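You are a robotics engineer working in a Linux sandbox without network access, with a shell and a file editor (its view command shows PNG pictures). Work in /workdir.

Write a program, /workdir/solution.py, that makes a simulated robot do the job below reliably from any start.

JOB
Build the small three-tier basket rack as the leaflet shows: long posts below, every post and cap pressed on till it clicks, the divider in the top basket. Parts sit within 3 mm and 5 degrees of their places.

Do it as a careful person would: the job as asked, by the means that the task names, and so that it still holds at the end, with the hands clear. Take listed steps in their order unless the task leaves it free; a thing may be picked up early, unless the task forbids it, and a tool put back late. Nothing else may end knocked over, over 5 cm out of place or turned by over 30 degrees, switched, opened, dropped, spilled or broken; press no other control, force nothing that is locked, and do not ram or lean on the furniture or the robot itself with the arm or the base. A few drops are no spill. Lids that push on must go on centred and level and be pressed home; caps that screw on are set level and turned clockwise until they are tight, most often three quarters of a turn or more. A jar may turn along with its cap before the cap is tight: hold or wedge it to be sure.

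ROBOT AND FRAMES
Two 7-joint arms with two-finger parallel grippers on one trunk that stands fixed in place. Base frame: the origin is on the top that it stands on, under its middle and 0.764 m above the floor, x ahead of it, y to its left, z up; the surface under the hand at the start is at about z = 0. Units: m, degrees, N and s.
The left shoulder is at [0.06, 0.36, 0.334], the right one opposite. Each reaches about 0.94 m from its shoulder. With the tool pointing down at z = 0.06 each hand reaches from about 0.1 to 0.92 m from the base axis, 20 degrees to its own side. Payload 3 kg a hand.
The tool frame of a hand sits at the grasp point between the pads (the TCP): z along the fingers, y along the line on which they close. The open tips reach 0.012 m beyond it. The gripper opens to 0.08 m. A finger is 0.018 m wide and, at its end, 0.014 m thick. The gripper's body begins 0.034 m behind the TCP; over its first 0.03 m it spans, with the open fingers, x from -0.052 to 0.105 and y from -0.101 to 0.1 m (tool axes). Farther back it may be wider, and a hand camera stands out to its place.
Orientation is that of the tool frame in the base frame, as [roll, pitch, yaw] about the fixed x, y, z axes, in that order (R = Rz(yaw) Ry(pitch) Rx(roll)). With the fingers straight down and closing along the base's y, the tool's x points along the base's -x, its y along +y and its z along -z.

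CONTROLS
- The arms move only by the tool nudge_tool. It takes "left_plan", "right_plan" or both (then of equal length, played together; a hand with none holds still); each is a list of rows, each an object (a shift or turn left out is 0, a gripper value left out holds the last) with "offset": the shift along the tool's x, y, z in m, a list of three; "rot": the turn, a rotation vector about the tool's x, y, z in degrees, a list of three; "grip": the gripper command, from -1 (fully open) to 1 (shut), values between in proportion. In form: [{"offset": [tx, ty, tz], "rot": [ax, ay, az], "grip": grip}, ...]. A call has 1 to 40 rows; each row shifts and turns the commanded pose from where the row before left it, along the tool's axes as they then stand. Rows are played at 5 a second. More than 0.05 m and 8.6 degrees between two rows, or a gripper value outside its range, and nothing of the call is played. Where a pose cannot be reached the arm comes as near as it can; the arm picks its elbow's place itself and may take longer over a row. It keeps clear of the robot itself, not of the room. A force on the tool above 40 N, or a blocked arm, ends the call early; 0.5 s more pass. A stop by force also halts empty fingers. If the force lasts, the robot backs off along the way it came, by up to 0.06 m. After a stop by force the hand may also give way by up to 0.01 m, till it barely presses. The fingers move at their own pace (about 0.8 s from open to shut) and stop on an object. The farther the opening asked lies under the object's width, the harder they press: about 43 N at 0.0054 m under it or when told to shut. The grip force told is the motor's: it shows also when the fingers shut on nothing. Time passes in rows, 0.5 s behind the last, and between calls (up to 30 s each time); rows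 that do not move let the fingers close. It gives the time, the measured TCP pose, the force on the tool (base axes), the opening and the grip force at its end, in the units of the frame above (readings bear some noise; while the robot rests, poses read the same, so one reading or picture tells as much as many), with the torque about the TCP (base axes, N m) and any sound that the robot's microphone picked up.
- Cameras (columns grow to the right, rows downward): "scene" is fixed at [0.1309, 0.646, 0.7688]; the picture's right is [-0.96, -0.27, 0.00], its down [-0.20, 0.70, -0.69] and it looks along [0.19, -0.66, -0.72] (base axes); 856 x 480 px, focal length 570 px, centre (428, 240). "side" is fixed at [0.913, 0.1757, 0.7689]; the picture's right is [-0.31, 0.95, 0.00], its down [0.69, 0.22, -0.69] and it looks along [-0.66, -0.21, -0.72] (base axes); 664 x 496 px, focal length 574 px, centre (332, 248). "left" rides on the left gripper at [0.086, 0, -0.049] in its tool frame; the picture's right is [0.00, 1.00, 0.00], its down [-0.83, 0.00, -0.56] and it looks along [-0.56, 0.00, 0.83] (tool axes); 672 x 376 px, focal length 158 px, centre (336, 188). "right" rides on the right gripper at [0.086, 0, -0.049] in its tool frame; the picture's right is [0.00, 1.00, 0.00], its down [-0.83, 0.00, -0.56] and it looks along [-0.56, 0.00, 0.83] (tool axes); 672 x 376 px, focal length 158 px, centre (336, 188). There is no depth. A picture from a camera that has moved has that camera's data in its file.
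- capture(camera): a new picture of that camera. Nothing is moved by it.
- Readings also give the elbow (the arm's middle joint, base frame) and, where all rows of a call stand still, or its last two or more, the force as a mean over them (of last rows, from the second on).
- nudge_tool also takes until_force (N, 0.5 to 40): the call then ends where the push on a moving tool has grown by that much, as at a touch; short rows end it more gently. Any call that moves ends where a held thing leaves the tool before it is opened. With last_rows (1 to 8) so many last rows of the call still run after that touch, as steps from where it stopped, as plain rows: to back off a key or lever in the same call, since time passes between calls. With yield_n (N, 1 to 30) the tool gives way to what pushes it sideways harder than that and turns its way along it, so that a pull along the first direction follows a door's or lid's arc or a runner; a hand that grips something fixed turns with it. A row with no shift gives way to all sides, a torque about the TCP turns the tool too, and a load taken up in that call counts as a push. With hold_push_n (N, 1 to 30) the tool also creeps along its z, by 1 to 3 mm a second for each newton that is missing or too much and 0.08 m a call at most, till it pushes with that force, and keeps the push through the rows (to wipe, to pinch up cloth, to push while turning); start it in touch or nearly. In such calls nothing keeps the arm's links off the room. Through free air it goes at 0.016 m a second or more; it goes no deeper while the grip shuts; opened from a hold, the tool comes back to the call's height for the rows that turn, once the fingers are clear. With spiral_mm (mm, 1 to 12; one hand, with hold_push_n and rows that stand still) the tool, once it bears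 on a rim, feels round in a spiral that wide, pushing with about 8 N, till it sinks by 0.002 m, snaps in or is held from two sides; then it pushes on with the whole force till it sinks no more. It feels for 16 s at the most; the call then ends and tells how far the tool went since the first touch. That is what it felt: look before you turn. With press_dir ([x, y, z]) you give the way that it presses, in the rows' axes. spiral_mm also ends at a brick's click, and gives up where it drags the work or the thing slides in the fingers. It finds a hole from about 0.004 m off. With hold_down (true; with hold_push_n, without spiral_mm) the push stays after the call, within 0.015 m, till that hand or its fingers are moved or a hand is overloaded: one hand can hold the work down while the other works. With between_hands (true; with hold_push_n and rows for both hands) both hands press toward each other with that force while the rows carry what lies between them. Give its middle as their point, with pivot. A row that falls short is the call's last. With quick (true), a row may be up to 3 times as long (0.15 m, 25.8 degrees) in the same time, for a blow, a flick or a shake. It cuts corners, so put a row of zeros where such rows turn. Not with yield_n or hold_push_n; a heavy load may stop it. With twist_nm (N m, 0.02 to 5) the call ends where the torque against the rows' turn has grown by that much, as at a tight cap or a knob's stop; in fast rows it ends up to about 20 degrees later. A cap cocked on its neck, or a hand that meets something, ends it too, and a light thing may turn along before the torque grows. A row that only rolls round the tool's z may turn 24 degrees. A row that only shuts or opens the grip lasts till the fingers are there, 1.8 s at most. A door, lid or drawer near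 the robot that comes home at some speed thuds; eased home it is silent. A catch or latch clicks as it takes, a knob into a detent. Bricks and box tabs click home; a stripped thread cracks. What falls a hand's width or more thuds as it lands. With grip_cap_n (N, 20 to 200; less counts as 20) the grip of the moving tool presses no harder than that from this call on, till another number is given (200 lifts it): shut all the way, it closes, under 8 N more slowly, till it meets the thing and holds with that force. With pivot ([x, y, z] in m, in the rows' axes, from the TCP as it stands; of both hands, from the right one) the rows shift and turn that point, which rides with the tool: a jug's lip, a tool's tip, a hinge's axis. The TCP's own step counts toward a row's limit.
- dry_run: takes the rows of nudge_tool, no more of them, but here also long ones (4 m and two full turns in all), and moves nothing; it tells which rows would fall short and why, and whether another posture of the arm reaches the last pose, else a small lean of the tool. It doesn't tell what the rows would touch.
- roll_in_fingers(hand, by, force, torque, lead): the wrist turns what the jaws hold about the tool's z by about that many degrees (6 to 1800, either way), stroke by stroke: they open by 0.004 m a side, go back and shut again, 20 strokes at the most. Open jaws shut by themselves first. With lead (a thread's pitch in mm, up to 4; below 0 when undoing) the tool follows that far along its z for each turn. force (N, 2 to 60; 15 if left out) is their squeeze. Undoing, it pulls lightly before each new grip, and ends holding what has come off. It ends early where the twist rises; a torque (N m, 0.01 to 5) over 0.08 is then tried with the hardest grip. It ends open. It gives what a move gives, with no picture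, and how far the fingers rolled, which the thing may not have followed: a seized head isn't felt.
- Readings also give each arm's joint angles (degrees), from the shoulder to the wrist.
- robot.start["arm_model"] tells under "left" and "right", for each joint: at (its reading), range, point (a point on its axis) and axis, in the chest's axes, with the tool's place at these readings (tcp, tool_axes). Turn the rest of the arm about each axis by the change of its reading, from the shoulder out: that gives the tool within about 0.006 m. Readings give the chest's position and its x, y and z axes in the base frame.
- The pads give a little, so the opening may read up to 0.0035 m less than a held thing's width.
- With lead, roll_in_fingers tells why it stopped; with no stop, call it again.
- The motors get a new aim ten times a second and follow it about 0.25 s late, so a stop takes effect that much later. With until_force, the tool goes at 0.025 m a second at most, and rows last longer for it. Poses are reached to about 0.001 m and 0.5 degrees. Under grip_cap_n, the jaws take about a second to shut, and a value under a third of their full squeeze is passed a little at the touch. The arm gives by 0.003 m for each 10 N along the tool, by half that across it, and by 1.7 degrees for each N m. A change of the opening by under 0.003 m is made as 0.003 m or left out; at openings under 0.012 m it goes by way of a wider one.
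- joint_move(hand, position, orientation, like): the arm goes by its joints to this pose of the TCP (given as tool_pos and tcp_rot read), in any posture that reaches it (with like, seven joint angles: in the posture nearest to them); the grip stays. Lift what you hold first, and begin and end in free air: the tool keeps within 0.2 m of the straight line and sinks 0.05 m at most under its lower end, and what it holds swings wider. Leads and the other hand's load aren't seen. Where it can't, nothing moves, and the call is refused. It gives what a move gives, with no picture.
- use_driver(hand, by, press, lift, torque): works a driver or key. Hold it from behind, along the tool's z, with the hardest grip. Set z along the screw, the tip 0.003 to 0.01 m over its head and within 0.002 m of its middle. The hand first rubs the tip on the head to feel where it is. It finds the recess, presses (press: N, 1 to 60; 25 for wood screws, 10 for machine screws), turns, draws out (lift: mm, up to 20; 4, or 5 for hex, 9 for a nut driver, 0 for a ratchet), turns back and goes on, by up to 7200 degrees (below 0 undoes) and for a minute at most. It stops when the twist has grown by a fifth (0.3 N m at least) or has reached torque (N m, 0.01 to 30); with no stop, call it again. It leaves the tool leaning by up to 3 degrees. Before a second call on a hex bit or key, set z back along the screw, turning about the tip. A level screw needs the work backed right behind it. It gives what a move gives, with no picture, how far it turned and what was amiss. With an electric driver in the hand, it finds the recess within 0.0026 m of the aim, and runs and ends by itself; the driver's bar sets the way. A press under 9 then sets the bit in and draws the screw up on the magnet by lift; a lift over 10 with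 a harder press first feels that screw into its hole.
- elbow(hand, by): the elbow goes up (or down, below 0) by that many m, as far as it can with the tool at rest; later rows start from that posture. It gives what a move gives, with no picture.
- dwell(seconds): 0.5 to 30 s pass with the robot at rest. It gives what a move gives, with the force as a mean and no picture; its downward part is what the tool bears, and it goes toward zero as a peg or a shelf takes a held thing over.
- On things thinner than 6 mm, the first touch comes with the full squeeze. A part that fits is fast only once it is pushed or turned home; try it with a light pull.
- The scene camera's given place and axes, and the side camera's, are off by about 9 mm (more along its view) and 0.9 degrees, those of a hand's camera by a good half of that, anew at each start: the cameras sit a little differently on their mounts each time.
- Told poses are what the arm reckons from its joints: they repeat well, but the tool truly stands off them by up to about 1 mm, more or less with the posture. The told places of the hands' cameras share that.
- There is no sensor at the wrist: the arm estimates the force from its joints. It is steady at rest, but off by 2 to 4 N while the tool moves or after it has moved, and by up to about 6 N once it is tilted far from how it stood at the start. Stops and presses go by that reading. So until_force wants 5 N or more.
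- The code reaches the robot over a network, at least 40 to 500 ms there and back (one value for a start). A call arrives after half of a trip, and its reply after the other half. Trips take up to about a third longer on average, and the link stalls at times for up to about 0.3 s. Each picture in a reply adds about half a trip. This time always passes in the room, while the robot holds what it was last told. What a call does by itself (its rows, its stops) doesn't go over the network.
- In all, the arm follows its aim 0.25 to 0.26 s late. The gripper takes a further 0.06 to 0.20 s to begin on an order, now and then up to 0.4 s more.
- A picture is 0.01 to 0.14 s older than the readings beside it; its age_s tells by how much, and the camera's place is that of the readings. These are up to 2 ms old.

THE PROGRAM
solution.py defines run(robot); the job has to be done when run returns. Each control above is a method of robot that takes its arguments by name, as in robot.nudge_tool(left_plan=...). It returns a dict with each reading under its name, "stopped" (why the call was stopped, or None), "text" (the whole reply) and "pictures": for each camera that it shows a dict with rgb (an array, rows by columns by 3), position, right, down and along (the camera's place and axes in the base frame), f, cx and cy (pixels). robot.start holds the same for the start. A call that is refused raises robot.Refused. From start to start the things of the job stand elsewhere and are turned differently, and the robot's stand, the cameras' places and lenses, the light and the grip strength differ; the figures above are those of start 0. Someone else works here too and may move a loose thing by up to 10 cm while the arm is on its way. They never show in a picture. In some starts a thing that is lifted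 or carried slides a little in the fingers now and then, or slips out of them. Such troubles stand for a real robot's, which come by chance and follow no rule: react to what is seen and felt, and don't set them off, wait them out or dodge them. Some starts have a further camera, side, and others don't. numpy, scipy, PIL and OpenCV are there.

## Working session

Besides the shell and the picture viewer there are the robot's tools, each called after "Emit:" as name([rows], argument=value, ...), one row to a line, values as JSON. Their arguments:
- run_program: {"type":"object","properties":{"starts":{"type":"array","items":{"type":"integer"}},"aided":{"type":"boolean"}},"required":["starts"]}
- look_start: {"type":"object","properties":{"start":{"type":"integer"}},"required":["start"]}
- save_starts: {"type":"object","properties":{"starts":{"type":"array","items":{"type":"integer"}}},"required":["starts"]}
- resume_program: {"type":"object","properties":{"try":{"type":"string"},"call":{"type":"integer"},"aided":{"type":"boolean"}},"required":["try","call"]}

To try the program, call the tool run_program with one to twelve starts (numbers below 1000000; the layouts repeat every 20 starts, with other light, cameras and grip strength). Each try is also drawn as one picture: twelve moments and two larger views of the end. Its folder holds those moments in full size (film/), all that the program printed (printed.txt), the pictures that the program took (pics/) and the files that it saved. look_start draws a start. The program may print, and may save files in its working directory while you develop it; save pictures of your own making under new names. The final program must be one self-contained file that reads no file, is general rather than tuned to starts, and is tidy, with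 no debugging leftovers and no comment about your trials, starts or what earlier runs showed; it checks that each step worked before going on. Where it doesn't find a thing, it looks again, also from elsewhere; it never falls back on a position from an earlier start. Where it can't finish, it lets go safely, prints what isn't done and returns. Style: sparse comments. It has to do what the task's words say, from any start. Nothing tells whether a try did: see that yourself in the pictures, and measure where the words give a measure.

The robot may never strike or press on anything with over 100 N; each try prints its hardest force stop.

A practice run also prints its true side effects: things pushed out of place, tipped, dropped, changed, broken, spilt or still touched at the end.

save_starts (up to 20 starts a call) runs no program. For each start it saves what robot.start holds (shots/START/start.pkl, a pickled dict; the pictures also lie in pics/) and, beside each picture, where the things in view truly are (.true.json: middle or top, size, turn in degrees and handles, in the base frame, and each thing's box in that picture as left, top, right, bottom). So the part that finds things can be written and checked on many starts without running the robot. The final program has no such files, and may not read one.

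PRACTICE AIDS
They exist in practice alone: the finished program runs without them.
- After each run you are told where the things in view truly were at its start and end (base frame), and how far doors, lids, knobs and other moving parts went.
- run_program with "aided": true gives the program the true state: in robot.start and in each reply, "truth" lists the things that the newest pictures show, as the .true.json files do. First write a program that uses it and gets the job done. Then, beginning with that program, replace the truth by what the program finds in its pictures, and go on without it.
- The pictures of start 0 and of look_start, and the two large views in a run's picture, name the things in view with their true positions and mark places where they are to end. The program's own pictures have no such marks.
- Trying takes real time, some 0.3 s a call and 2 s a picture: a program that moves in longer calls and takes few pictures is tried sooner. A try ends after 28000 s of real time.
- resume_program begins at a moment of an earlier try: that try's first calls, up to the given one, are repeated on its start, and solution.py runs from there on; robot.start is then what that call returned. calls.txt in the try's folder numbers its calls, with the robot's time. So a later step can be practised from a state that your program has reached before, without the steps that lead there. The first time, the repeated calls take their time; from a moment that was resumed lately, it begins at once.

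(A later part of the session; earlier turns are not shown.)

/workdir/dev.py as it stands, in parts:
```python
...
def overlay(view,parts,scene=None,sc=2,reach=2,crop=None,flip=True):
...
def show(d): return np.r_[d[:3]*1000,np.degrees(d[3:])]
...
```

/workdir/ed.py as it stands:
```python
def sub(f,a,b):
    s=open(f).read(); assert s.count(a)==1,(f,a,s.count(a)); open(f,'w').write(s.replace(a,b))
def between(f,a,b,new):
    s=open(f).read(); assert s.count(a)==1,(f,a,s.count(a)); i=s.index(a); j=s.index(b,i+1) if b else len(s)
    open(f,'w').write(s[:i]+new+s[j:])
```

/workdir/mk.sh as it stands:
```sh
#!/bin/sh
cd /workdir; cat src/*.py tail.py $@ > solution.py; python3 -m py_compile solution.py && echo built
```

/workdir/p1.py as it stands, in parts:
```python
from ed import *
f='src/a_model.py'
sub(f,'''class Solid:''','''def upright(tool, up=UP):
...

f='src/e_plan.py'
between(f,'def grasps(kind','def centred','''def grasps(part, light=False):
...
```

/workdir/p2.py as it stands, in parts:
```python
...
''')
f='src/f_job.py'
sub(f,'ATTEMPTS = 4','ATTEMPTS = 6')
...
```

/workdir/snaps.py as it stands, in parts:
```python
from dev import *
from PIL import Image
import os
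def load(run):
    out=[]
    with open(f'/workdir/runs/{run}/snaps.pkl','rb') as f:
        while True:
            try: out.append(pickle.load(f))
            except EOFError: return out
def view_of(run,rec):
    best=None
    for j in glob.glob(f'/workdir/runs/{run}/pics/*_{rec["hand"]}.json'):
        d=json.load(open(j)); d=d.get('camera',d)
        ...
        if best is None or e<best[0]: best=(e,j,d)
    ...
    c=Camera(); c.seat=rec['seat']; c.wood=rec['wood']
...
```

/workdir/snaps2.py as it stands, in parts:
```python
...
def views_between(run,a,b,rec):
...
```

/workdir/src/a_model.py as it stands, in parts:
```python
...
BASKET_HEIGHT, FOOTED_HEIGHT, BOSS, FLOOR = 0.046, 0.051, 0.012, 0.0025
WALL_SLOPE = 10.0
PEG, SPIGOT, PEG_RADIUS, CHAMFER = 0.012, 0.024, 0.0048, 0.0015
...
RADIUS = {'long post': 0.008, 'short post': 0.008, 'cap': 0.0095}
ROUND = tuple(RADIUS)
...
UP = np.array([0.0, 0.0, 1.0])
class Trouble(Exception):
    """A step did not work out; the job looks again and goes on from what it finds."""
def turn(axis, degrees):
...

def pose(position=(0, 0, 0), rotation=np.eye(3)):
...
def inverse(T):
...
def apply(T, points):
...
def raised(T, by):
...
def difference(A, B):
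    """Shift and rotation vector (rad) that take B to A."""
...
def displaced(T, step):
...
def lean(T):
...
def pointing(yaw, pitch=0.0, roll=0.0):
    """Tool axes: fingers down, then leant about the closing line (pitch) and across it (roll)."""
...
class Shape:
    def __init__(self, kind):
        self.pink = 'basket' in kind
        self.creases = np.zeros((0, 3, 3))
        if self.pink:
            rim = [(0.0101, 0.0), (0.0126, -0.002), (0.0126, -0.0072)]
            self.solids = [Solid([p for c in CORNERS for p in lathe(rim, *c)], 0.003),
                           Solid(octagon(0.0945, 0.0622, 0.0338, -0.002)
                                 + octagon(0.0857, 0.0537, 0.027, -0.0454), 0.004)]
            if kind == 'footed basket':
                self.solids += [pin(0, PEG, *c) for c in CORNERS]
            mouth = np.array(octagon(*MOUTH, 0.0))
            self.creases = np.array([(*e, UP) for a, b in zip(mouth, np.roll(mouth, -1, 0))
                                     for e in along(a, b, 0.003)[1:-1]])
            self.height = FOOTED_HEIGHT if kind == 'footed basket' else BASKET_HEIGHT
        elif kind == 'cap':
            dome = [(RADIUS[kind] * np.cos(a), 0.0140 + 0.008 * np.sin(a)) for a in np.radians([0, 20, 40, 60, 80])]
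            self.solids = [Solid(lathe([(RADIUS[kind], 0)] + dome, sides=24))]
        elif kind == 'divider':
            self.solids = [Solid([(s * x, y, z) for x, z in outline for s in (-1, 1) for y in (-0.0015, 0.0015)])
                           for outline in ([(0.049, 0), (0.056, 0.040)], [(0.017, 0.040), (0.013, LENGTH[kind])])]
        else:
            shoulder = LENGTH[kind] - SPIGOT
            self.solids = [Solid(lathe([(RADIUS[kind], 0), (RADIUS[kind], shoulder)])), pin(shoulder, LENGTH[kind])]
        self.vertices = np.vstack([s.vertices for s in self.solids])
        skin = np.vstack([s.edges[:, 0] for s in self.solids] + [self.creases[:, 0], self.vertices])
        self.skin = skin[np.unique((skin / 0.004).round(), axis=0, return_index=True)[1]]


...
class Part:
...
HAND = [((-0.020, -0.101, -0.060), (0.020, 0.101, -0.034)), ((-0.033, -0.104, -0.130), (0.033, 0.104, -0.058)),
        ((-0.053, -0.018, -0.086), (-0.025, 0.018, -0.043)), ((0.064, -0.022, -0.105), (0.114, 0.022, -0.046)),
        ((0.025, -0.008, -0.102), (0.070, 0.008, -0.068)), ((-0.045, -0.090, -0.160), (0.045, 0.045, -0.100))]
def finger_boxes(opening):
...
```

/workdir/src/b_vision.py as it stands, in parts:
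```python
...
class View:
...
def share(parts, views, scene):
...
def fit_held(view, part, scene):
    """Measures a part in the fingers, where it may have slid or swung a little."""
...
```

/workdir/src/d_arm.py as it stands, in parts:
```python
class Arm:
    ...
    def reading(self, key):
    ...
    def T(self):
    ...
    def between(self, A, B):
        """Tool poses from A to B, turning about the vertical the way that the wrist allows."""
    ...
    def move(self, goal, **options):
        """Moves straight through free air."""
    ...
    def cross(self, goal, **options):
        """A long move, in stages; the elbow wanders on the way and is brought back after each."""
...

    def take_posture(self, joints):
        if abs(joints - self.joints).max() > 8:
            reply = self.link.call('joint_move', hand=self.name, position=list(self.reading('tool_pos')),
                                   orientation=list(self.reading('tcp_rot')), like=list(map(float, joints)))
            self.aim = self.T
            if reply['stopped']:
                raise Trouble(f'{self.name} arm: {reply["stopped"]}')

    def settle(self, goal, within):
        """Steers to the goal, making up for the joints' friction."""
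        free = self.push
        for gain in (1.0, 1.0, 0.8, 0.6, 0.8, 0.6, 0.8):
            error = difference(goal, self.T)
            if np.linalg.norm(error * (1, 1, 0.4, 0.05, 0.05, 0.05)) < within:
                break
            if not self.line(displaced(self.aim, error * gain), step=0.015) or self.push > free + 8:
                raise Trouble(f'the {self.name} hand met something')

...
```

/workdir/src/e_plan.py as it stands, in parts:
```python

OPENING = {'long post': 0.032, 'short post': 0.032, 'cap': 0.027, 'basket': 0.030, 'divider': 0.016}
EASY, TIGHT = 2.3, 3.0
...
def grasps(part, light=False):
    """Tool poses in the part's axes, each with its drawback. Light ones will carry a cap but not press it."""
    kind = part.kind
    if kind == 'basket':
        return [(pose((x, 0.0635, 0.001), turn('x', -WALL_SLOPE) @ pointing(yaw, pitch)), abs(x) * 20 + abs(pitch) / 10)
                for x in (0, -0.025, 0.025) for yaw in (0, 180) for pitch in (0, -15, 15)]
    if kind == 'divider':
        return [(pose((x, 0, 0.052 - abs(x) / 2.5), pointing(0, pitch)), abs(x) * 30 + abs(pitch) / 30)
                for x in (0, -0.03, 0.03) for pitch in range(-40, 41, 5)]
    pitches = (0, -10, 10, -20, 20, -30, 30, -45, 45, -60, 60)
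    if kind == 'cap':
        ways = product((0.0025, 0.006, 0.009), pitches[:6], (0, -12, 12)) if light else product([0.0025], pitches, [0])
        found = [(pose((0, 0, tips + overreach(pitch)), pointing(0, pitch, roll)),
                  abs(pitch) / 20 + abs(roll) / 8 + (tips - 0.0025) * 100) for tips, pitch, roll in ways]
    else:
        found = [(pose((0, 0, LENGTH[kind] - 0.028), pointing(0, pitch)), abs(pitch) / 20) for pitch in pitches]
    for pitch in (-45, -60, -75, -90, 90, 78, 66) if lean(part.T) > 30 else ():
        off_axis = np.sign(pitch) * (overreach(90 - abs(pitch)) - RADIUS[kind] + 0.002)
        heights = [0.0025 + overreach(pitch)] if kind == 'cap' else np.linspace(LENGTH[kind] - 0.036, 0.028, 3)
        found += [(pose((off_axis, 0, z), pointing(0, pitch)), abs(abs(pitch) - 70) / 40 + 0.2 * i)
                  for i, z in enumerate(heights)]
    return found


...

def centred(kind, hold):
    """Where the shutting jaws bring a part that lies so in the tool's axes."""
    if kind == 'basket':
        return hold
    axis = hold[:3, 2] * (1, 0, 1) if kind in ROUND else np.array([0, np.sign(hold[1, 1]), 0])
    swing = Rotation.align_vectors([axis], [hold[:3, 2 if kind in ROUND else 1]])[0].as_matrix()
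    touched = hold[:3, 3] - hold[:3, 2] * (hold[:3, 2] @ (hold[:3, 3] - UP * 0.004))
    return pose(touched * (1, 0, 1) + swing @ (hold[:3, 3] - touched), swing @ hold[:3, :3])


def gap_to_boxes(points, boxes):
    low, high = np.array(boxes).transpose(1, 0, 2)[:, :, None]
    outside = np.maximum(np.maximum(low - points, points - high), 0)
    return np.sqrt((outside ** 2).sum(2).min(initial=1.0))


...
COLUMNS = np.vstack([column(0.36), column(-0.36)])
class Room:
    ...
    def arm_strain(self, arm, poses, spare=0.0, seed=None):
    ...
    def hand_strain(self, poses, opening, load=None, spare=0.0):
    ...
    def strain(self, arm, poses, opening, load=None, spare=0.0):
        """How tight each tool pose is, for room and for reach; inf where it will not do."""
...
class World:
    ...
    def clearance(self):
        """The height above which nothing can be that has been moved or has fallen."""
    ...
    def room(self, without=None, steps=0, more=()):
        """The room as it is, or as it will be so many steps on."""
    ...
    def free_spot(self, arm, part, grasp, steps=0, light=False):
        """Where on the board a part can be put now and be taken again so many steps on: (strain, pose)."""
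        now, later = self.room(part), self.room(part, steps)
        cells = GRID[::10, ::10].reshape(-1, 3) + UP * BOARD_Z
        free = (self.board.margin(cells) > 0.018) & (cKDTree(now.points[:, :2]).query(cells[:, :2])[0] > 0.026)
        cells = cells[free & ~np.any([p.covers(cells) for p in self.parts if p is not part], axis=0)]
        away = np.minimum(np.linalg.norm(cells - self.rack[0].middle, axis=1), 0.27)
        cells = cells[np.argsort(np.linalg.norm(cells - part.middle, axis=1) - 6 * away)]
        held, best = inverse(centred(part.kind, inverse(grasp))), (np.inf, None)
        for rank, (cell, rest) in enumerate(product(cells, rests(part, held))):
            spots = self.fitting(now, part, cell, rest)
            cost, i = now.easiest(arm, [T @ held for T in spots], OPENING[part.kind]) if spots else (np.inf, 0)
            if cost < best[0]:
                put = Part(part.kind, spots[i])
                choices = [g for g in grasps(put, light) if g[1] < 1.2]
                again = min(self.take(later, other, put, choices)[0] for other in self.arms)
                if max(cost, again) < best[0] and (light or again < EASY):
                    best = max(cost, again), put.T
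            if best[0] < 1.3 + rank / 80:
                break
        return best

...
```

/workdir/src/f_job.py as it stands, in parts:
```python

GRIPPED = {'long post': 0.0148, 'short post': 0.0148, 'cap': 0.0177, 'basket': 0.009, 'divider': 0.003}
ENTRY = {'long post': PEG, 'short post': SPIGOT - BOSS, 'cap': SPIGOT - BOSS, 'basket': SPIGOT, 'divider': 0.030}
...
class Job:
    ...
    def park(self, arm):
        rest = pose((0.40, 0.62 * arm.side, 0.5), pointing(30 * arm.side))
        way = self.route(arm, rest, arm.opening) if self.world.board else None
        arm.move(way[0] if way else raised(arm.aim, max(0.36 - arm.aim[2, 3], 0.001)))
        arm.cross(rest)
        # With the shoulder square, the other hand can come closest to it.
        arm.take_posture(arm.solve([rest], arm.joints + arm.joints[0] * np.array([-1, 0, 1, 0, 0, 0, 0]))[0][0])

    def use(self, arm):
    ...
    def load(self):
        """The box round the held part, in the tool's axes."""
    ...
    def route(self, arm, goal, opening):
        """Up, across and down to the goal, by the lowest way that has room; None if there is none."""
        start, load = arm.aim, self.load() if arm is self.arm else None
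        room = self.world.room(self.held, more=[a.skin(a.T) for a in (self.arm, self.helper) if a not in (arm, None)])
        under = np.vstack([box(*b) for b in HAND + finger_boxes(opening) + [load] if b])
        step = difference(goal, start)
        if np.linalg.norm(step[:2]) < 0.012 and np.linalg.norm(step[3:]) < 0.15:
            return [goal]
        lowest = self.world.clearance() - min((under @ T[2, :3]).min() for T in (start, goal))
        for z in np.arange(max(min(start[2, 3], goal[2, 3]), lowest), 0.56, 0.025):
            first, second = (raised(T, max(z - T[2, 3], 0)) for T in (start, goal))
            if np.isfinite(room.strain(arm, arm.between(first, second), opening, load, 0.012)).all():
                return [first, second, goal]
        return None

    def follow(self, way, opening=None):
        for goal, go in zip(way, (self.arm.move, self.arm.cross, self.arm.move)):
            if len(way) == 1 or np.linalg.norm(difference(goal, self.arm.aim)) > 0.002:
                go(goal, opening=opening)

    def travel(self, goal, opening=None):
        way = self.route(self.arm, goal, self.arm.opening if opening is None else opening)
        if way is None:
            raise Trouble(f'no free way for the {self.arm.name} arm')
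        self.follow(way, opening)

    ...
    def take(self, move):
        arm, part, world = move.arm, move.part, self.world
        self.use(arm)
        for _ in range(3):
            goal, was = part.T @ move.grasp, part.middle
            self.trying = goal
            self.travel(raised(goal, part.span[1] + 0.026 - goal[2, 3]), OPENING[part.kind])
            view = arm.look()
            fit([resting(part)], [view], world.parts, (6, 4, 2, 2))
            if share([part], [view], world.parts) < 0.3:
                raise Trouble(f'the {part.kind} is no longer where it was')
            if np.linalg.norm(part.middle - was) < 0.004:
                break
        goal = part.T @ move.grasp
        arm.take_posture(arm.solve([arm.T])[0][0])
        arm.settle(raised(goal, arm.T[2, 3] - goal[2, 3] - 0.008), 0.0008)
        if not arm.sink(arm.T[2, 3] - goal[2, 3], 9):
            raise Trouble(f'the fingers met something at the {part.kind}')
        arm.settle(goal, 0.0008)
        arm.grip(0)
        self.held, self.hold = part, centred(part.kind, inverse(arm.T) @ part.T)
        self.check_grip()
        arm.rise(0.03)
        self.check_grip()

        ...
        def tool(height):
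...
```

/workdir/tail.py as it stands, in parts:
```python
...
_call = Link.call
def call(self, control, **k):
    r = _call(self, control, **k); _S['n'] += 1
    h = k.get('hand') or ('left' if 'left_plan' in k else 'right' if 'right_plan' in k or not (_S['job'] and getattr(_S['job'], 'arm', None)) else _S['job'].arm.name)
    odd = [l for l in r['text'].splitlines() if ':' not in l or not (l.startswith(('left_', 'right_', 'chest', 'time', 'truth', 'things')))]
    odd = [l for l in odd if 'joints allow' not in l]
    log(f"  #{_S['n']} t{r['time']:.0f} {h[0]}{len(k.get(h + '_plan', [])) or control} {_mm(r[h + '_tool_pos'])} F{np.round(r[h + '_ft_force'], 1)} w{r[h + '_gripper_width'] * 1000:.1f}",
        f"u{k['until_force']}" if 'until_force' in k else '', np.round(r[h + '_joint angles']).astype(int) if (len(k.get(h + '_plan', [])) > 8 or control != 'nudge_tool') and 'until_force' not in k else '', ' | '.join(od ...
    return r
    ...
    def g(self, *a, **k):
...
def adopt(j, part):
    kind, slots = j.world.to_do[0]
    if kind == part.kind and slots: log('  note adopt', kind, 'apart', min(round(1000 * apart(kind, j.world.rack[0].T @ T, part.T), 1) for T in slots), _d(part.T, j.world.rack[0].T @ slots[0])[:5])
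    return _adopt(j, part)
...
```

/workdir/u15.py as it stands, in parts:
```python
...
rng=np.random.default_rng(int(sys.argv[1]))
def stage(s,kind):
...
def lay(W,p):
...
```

```bash
cd /workdir && grep -m1 '^  parts' runs/019_start1/log.txt | cut -c200-; cat > p3.py <<'EOF'
from ed import *
f='src/a_model.py'
sub(f,'WALL_SLOPE = 10.0','WALL_SLOPE = 11.0')
f='src/e_plan.py'
sub(f,"'basket': 0.030,","'basket': 0.038,")
between(f,"    if kind == 'basket':\n        return [(pose((x, 0.0635","    if kind == 'divider':","""    if kind == 'basket':
        # The pads take a wall under the rim's lip; the middle of the long walls bears the divider's guides.
        walls = [(0, -0.025, 0.061), (0, 0.025, 0.061), (90, 0, 0.0933)]
        return [(pose(rotation=turn('z', side)) @ pose((x, y, 0), turn('x', -WALL_SLOPE))
                 @ pose(UP * -(0.0163 + abs(pitch) / 6000), pointing(yaw, pitch)), abs(pitch) / 10 + side / 200)
                for (side, x, y), yaw, pitch in product(walls, (0, 180), (0, 15, -8))]
""")
between(f,'def centred(','def gap_to_boxes','''def centred(kind, hold, grasp):
    """Where the shutting jaws bring a part that lies so in the tool's axes."""
    if kind in ROUND:
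        touched = hold[:3, 3] - hold[:3, 2] * (hold[:3, 2] @ (hold[:3, 3] - UP * 0.004))
        swing = Rotation.align_vectors([hold[:3, 2] * (1, 0, 1)], [hold[:3, 2]])[0]
    else:
        touched, swing = (hold @ grasp)[:3, 3], Rotation.align_vectors([(0, 1, 0)], [(hold @ grasp)[:3, 1]])[0]
    return pose(touched * (1, 0, 1), swing.as_matrix()) @ pose(-touched) @ hold


''')
sub(f,"inverse(centred(part.kind, inverse(grasp)))","inverse(centred(part.kind, inverse(grasp), grasp))")
sub(f,"- RADIUS[kind] + 0.002)","- 0.004)")
f='src/f_job.py'
sub(f,"centred(part.kind, inverse(arm.T) @ part.T)","centred(part.kind, inverse(arm.T) @ part.T, move.grasp)")
sub(f,"'basket': 0.009,","'basket': 0.003,")
between(f,"        lowest = self.world.clearance()","    def travel(",'''        lowest = self.world.clearance() - min((under @ T[2, :3]).min() for T in (start, goal))
        middle = (start[:3, 3] + goal[:3, 3]) / 2
        # Near the arms' columns there may be no room to turn, so ways round by the open middle are tried too.
        detours = [[]] + [[pose((x, y, 0), T[:3, :3])] for x, y in ((0.38, middle[1]), (0.38, 0)) for T in (goal, start)]
        for detour, z in product(detours, np.arange(max(min(start[2, 3], goal[2, 3]), lowest), 0.56, 0.025)):
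            stops = [raised(T, max(z - T[2, 3], 0)) for T in (start, *detour, goal)]
            path = [T for A, B in zip(stops, stops[1:]) for T in arm.between(A, B)]
            if np.isfinite(room.strain(arm, path[:-1] or path, opening, load, 0.012)).all():
                return stops + [goal]
        return None

    def follow(self, way, opening=None):
        for i, goal in enumerate(way):
            if len(way) == 1 or np.linalg.norm(difference(goal, self.arm.aim)) > 0.002:
                (self.arm.cross if 0 < i < len(way) - 1 else self.arm.move)(goal, opening=opening)

''')
sub(f,'''        arm.move(way[0] if way else raised(arm.aim, max(0.36 - arm.aim[2, 3], 0.001)))
        arm.cross(rest)
''','''        arm.move(way[0] if way else raised(arm.aim, max(0.36 - arm.aim[2, 3], 0.001)))
        for goal in way[1:-2] if way else ():
            arm.cross(goal)
        arm.cross(rest)
''')
f='src/d_arm.py'
between(f,"    def take_posture(","    def settle(",'''    def take_posture(self, joints):
        """Swings the elbow to where the plans expect it, if the robot finds a way there."""
        if abs(joints - self.joints).max() > 8:
            try:
                reply = self.link.call('joint_move', hand=self.name, position=list(self.reading('tool_pos')),
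                                       orientation=list(self.reading('tcp_rot')), like=list(map(float, joints)))
            except self.link.robot.Refused:
                return
            self.aim = self.T
            if reply['stopped']:
                raise Trouble(f'{self.name} arm: {reply["stopped"]}')

''')
sub('tail.py',"if kind == part.kind and slots:","if kind == part.kind and slots and np.linalg.norm((part.middle - j.world.rack[0].middle)[:2]) < 0.115:")
EOF
python3 p3.py; cat > u16.py <<'EOF'
from u15 import *
import u15,dev
G=dev.__dict__
cnt=Counter()
for n in range(60):
    s=int(rng.integers(20)); kind=('long post','short post')[n%2]; W=stage(s,kind)
    p=[p for p in W.loose if p.kind==kind][0]; p.T,where=lay(W,p)
    W.loose=[q for q in W.loose if q is p or q.kind!=kind]; room=W.room(p)
    level = pose(rotation=turn('z', np.degrees(np.arctan2(p.T[2, 1], p.T[2, 0]))))
    poses=np.array([p.T@level@pose(rotation=turn('z',0 if g[0][0,3]>0 else 180))@g[0] for g in grasps(p)[11:]])
    def ok(boxes,least,pts): return np.array([gap_to_boxes(apply(inverse(T),pts),boxes)>least for T in poses])
    own=np.vstack([apply(q.T,q.shape.skin) for q in W.parts if q is not p]); hold=np.vstack(W.holders)
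    f32,f24,fh,h=ok(finger_boxes(0.032),0.001,own),ok(finger_boxes(0.022),0.001,own),ok(finger_boxes(0.022),0.001,hold),ok(HAND,0.003,own)
    h1=ok(HAND,0.001,own); col=ok(HAND,0.003,COLUMNS)
    arm=np.any([np.isfinite(room.arm_strain(a,poses)) for a in W.arms],0); allh=np.isfinite(room.hand_strain(poses,0.022))
    for k,v in dict(f32=f32,f22=f24,fhold=fh,hand=h,hand1=h1,col=col,arm=arm,fingers_all=f24&fh,f_h=f24&fh&h,f_h1=f24&fh&h1,allh=allh,total=allh&arm).items(): cnt[kind[0]+' '+k]+=v.any()
print(sorted(cnt.items()))
EOF
python3 u16.py 1
```

```text
 61], 0), ('cap', [422, 45, 21], 0), ('short post', [255, -268, 51], 0), ('cap', [481, -65, 21], 0), ('cap', [467, 57, 21], 0), ('short post', [254, -318, 50], 0), ('long post', [258, 211, 60], 0), ('long post', [258, 261, 61], 0), ('short post', [254, -368, 50], 0), ('cap', [510, 79, 21], 0)] missing []
[('l allh', np.int64(10)), ('l arm', np.int64(30)), ('l col', np.int64(29)), ('l f22', np.int64(26)), ('l f32', np.int64(24)), ('l f_h', np.int64(18)), ('l f_h1', np.int64(18)), ('l fhold', np.int64(30)), ('l fingers_all', np.int64(25)), ('l hand', np.int64(21)), ('l hand1', np.int64(21)), ('l total', np.int64(9)), ('s allh', np.int64(7)), ('s arm', np.int64(23)), ('s col', np.int64(29)), ('s f22', np.int64(23)), ('s f32', np.int64(23)), ('s f_h', np.int64(12)), ('s f_h1', np.int64(12)), ('s fhold', np.int64(29)), ('s fingers_all', np.int64(22)), ('s hand', np.int64(15)), ('s hand1', np.int64(15)), ('s total', np.int64(6))]
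```

```bash
cd /workdir && cat > t3.py <<'EOF'
from snaps2 import *
rec=load('019_start7')[5]
v=views_between('020_start7',1,1000,rec)[0]
d=json.load(open(glob.glob(f'runs/020_start7/pics/{v.n:03d}_{v.hand}.json')[0])); d=dict(d.get('camera',d)); d['rgb']=v.rgb; v=View(d,v.camera,0.003)
p=Part('basket',np.eye(4)); ims=[]
best=None
for g,_ in grasps(p):
  if abs(g[0,3])>0.05:
    T=v.tool@inverse(g)
    if lean(T)<3:
        for k in range(4):
            e=np.r_[np.random.normal(size=3)*0.001,np.random.normal(size=3)*0.015]*(k>0)
            p.T=displaced(T,e); fit_held(v,p,[p]); print(show(e),'->',show(difference(p.T,T)),share([p],[v],[p]))
        ims.append(overlay(v,[p],[p],sc=2))
cv2.imwrite('v/a.png',ims[0])
EOF
python3 t3.py; (OMP_NUM_THREADS=1 timeout 500 python3 u14.py 0 1 2 3 4 5 6 7 8 9 > /tmp/a.txt 2>&1 & OMP_NUM_THREADS=1 timeout 500 python3 u14.py 10 11 12 13 14 15 16 17 18 19 > /tmp/b.txt 2>&1; wait; cat /tmp/a.txt /tmp/b.txt | awk '{printf "%s: ", $1; for(i=1;i<=NF;i++) if ($i ~ /^b[LR]|FAIL/) printf "%s ", $i; printf "| "}')
```

```text
[ 0.  0. -0. -0. -0. -0.] -> [ 1.25 -0.76  1.84  0.68  0.24 -0.08] 0.6857362022670461
[0.27 0.29 0.76 1.34 0.77 0.51] -> [ 1.25 -0.76  1.84  0.68  0.24 -0.08] 0.6896917538230654
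[ 1.49 -0.24 -0.26 -0.5   0.23 -0.62] -> [ 1.23 -0.75  1.8   0.65  0.25 -0.07] 0.703081172574676
[-1.95  0.78  1.13  0.78 -0.19  1.36] -> [ 1.25 -0.76  1.84  0.68  0.24 -0.08] 0.6857689736602101
0: bR0.4 bL2.1/8 | 1: bR0.7 bR2.4 | 2: bR0.4 bR0.9 | 3: bR0.4 bL2.1/8 | 4: bR0.5 bL2.1/8 | 5: bR0.4 bL2.1/8 | 10: bR0.4 bR3.0/-15 | 11: bR1.0 bL2.0/8 | 12: bL1.0 bL2.3/8 | 13: bR0.9 bL3.5/-15 | 14: bR0.4 bL2.1/8 | 15: bR0.4 bR2.6/-15 | 16: bR1.0 bL2.6/8 | 
```

View /workdir/v/a.png

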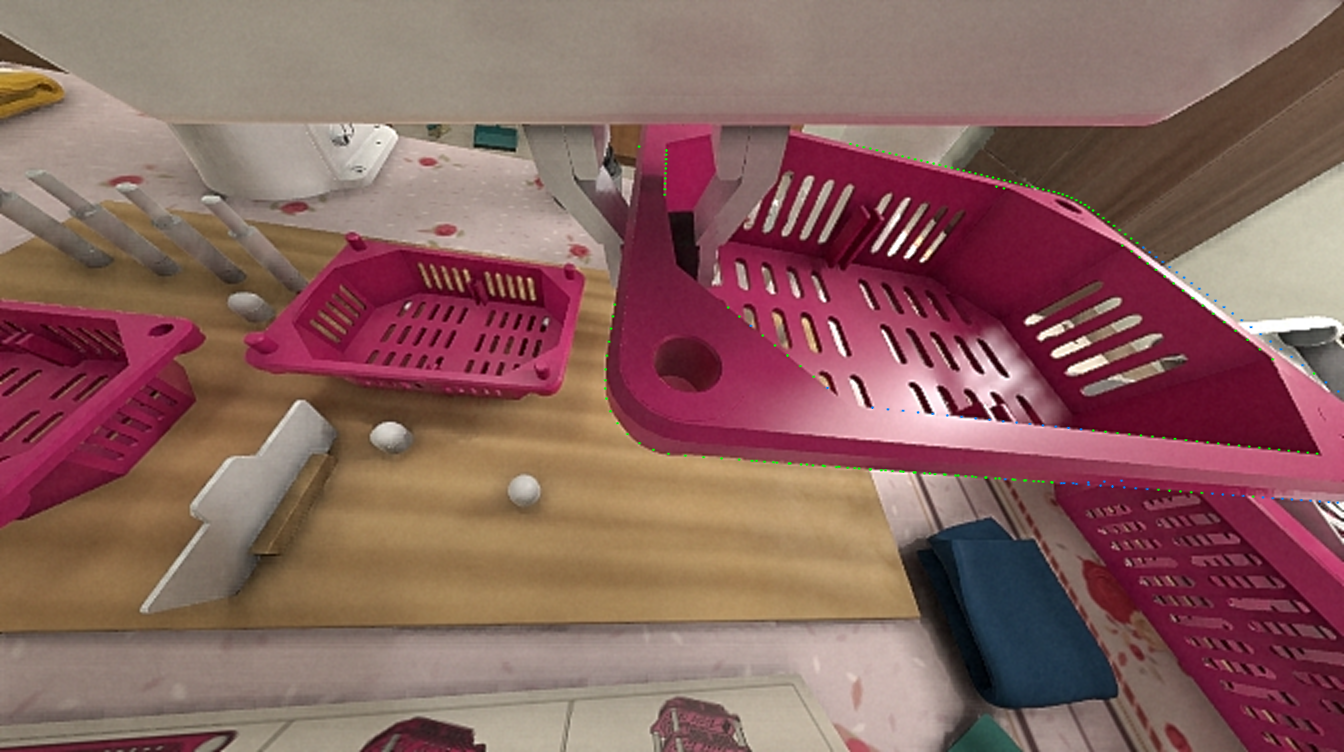

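```bash
cd /workdir && python3 - <<'EOF'
from ed import *
sub('tail.py',"    r = _call(self, control, **k); _S['n'] += 1\n","    r = _call(self, control, **k); _S['n'] += 1\n    if r['time'] > 1650: raise RuntimeError('development time limit')\n")
EOF
./mk.sh
```

```text
built
```

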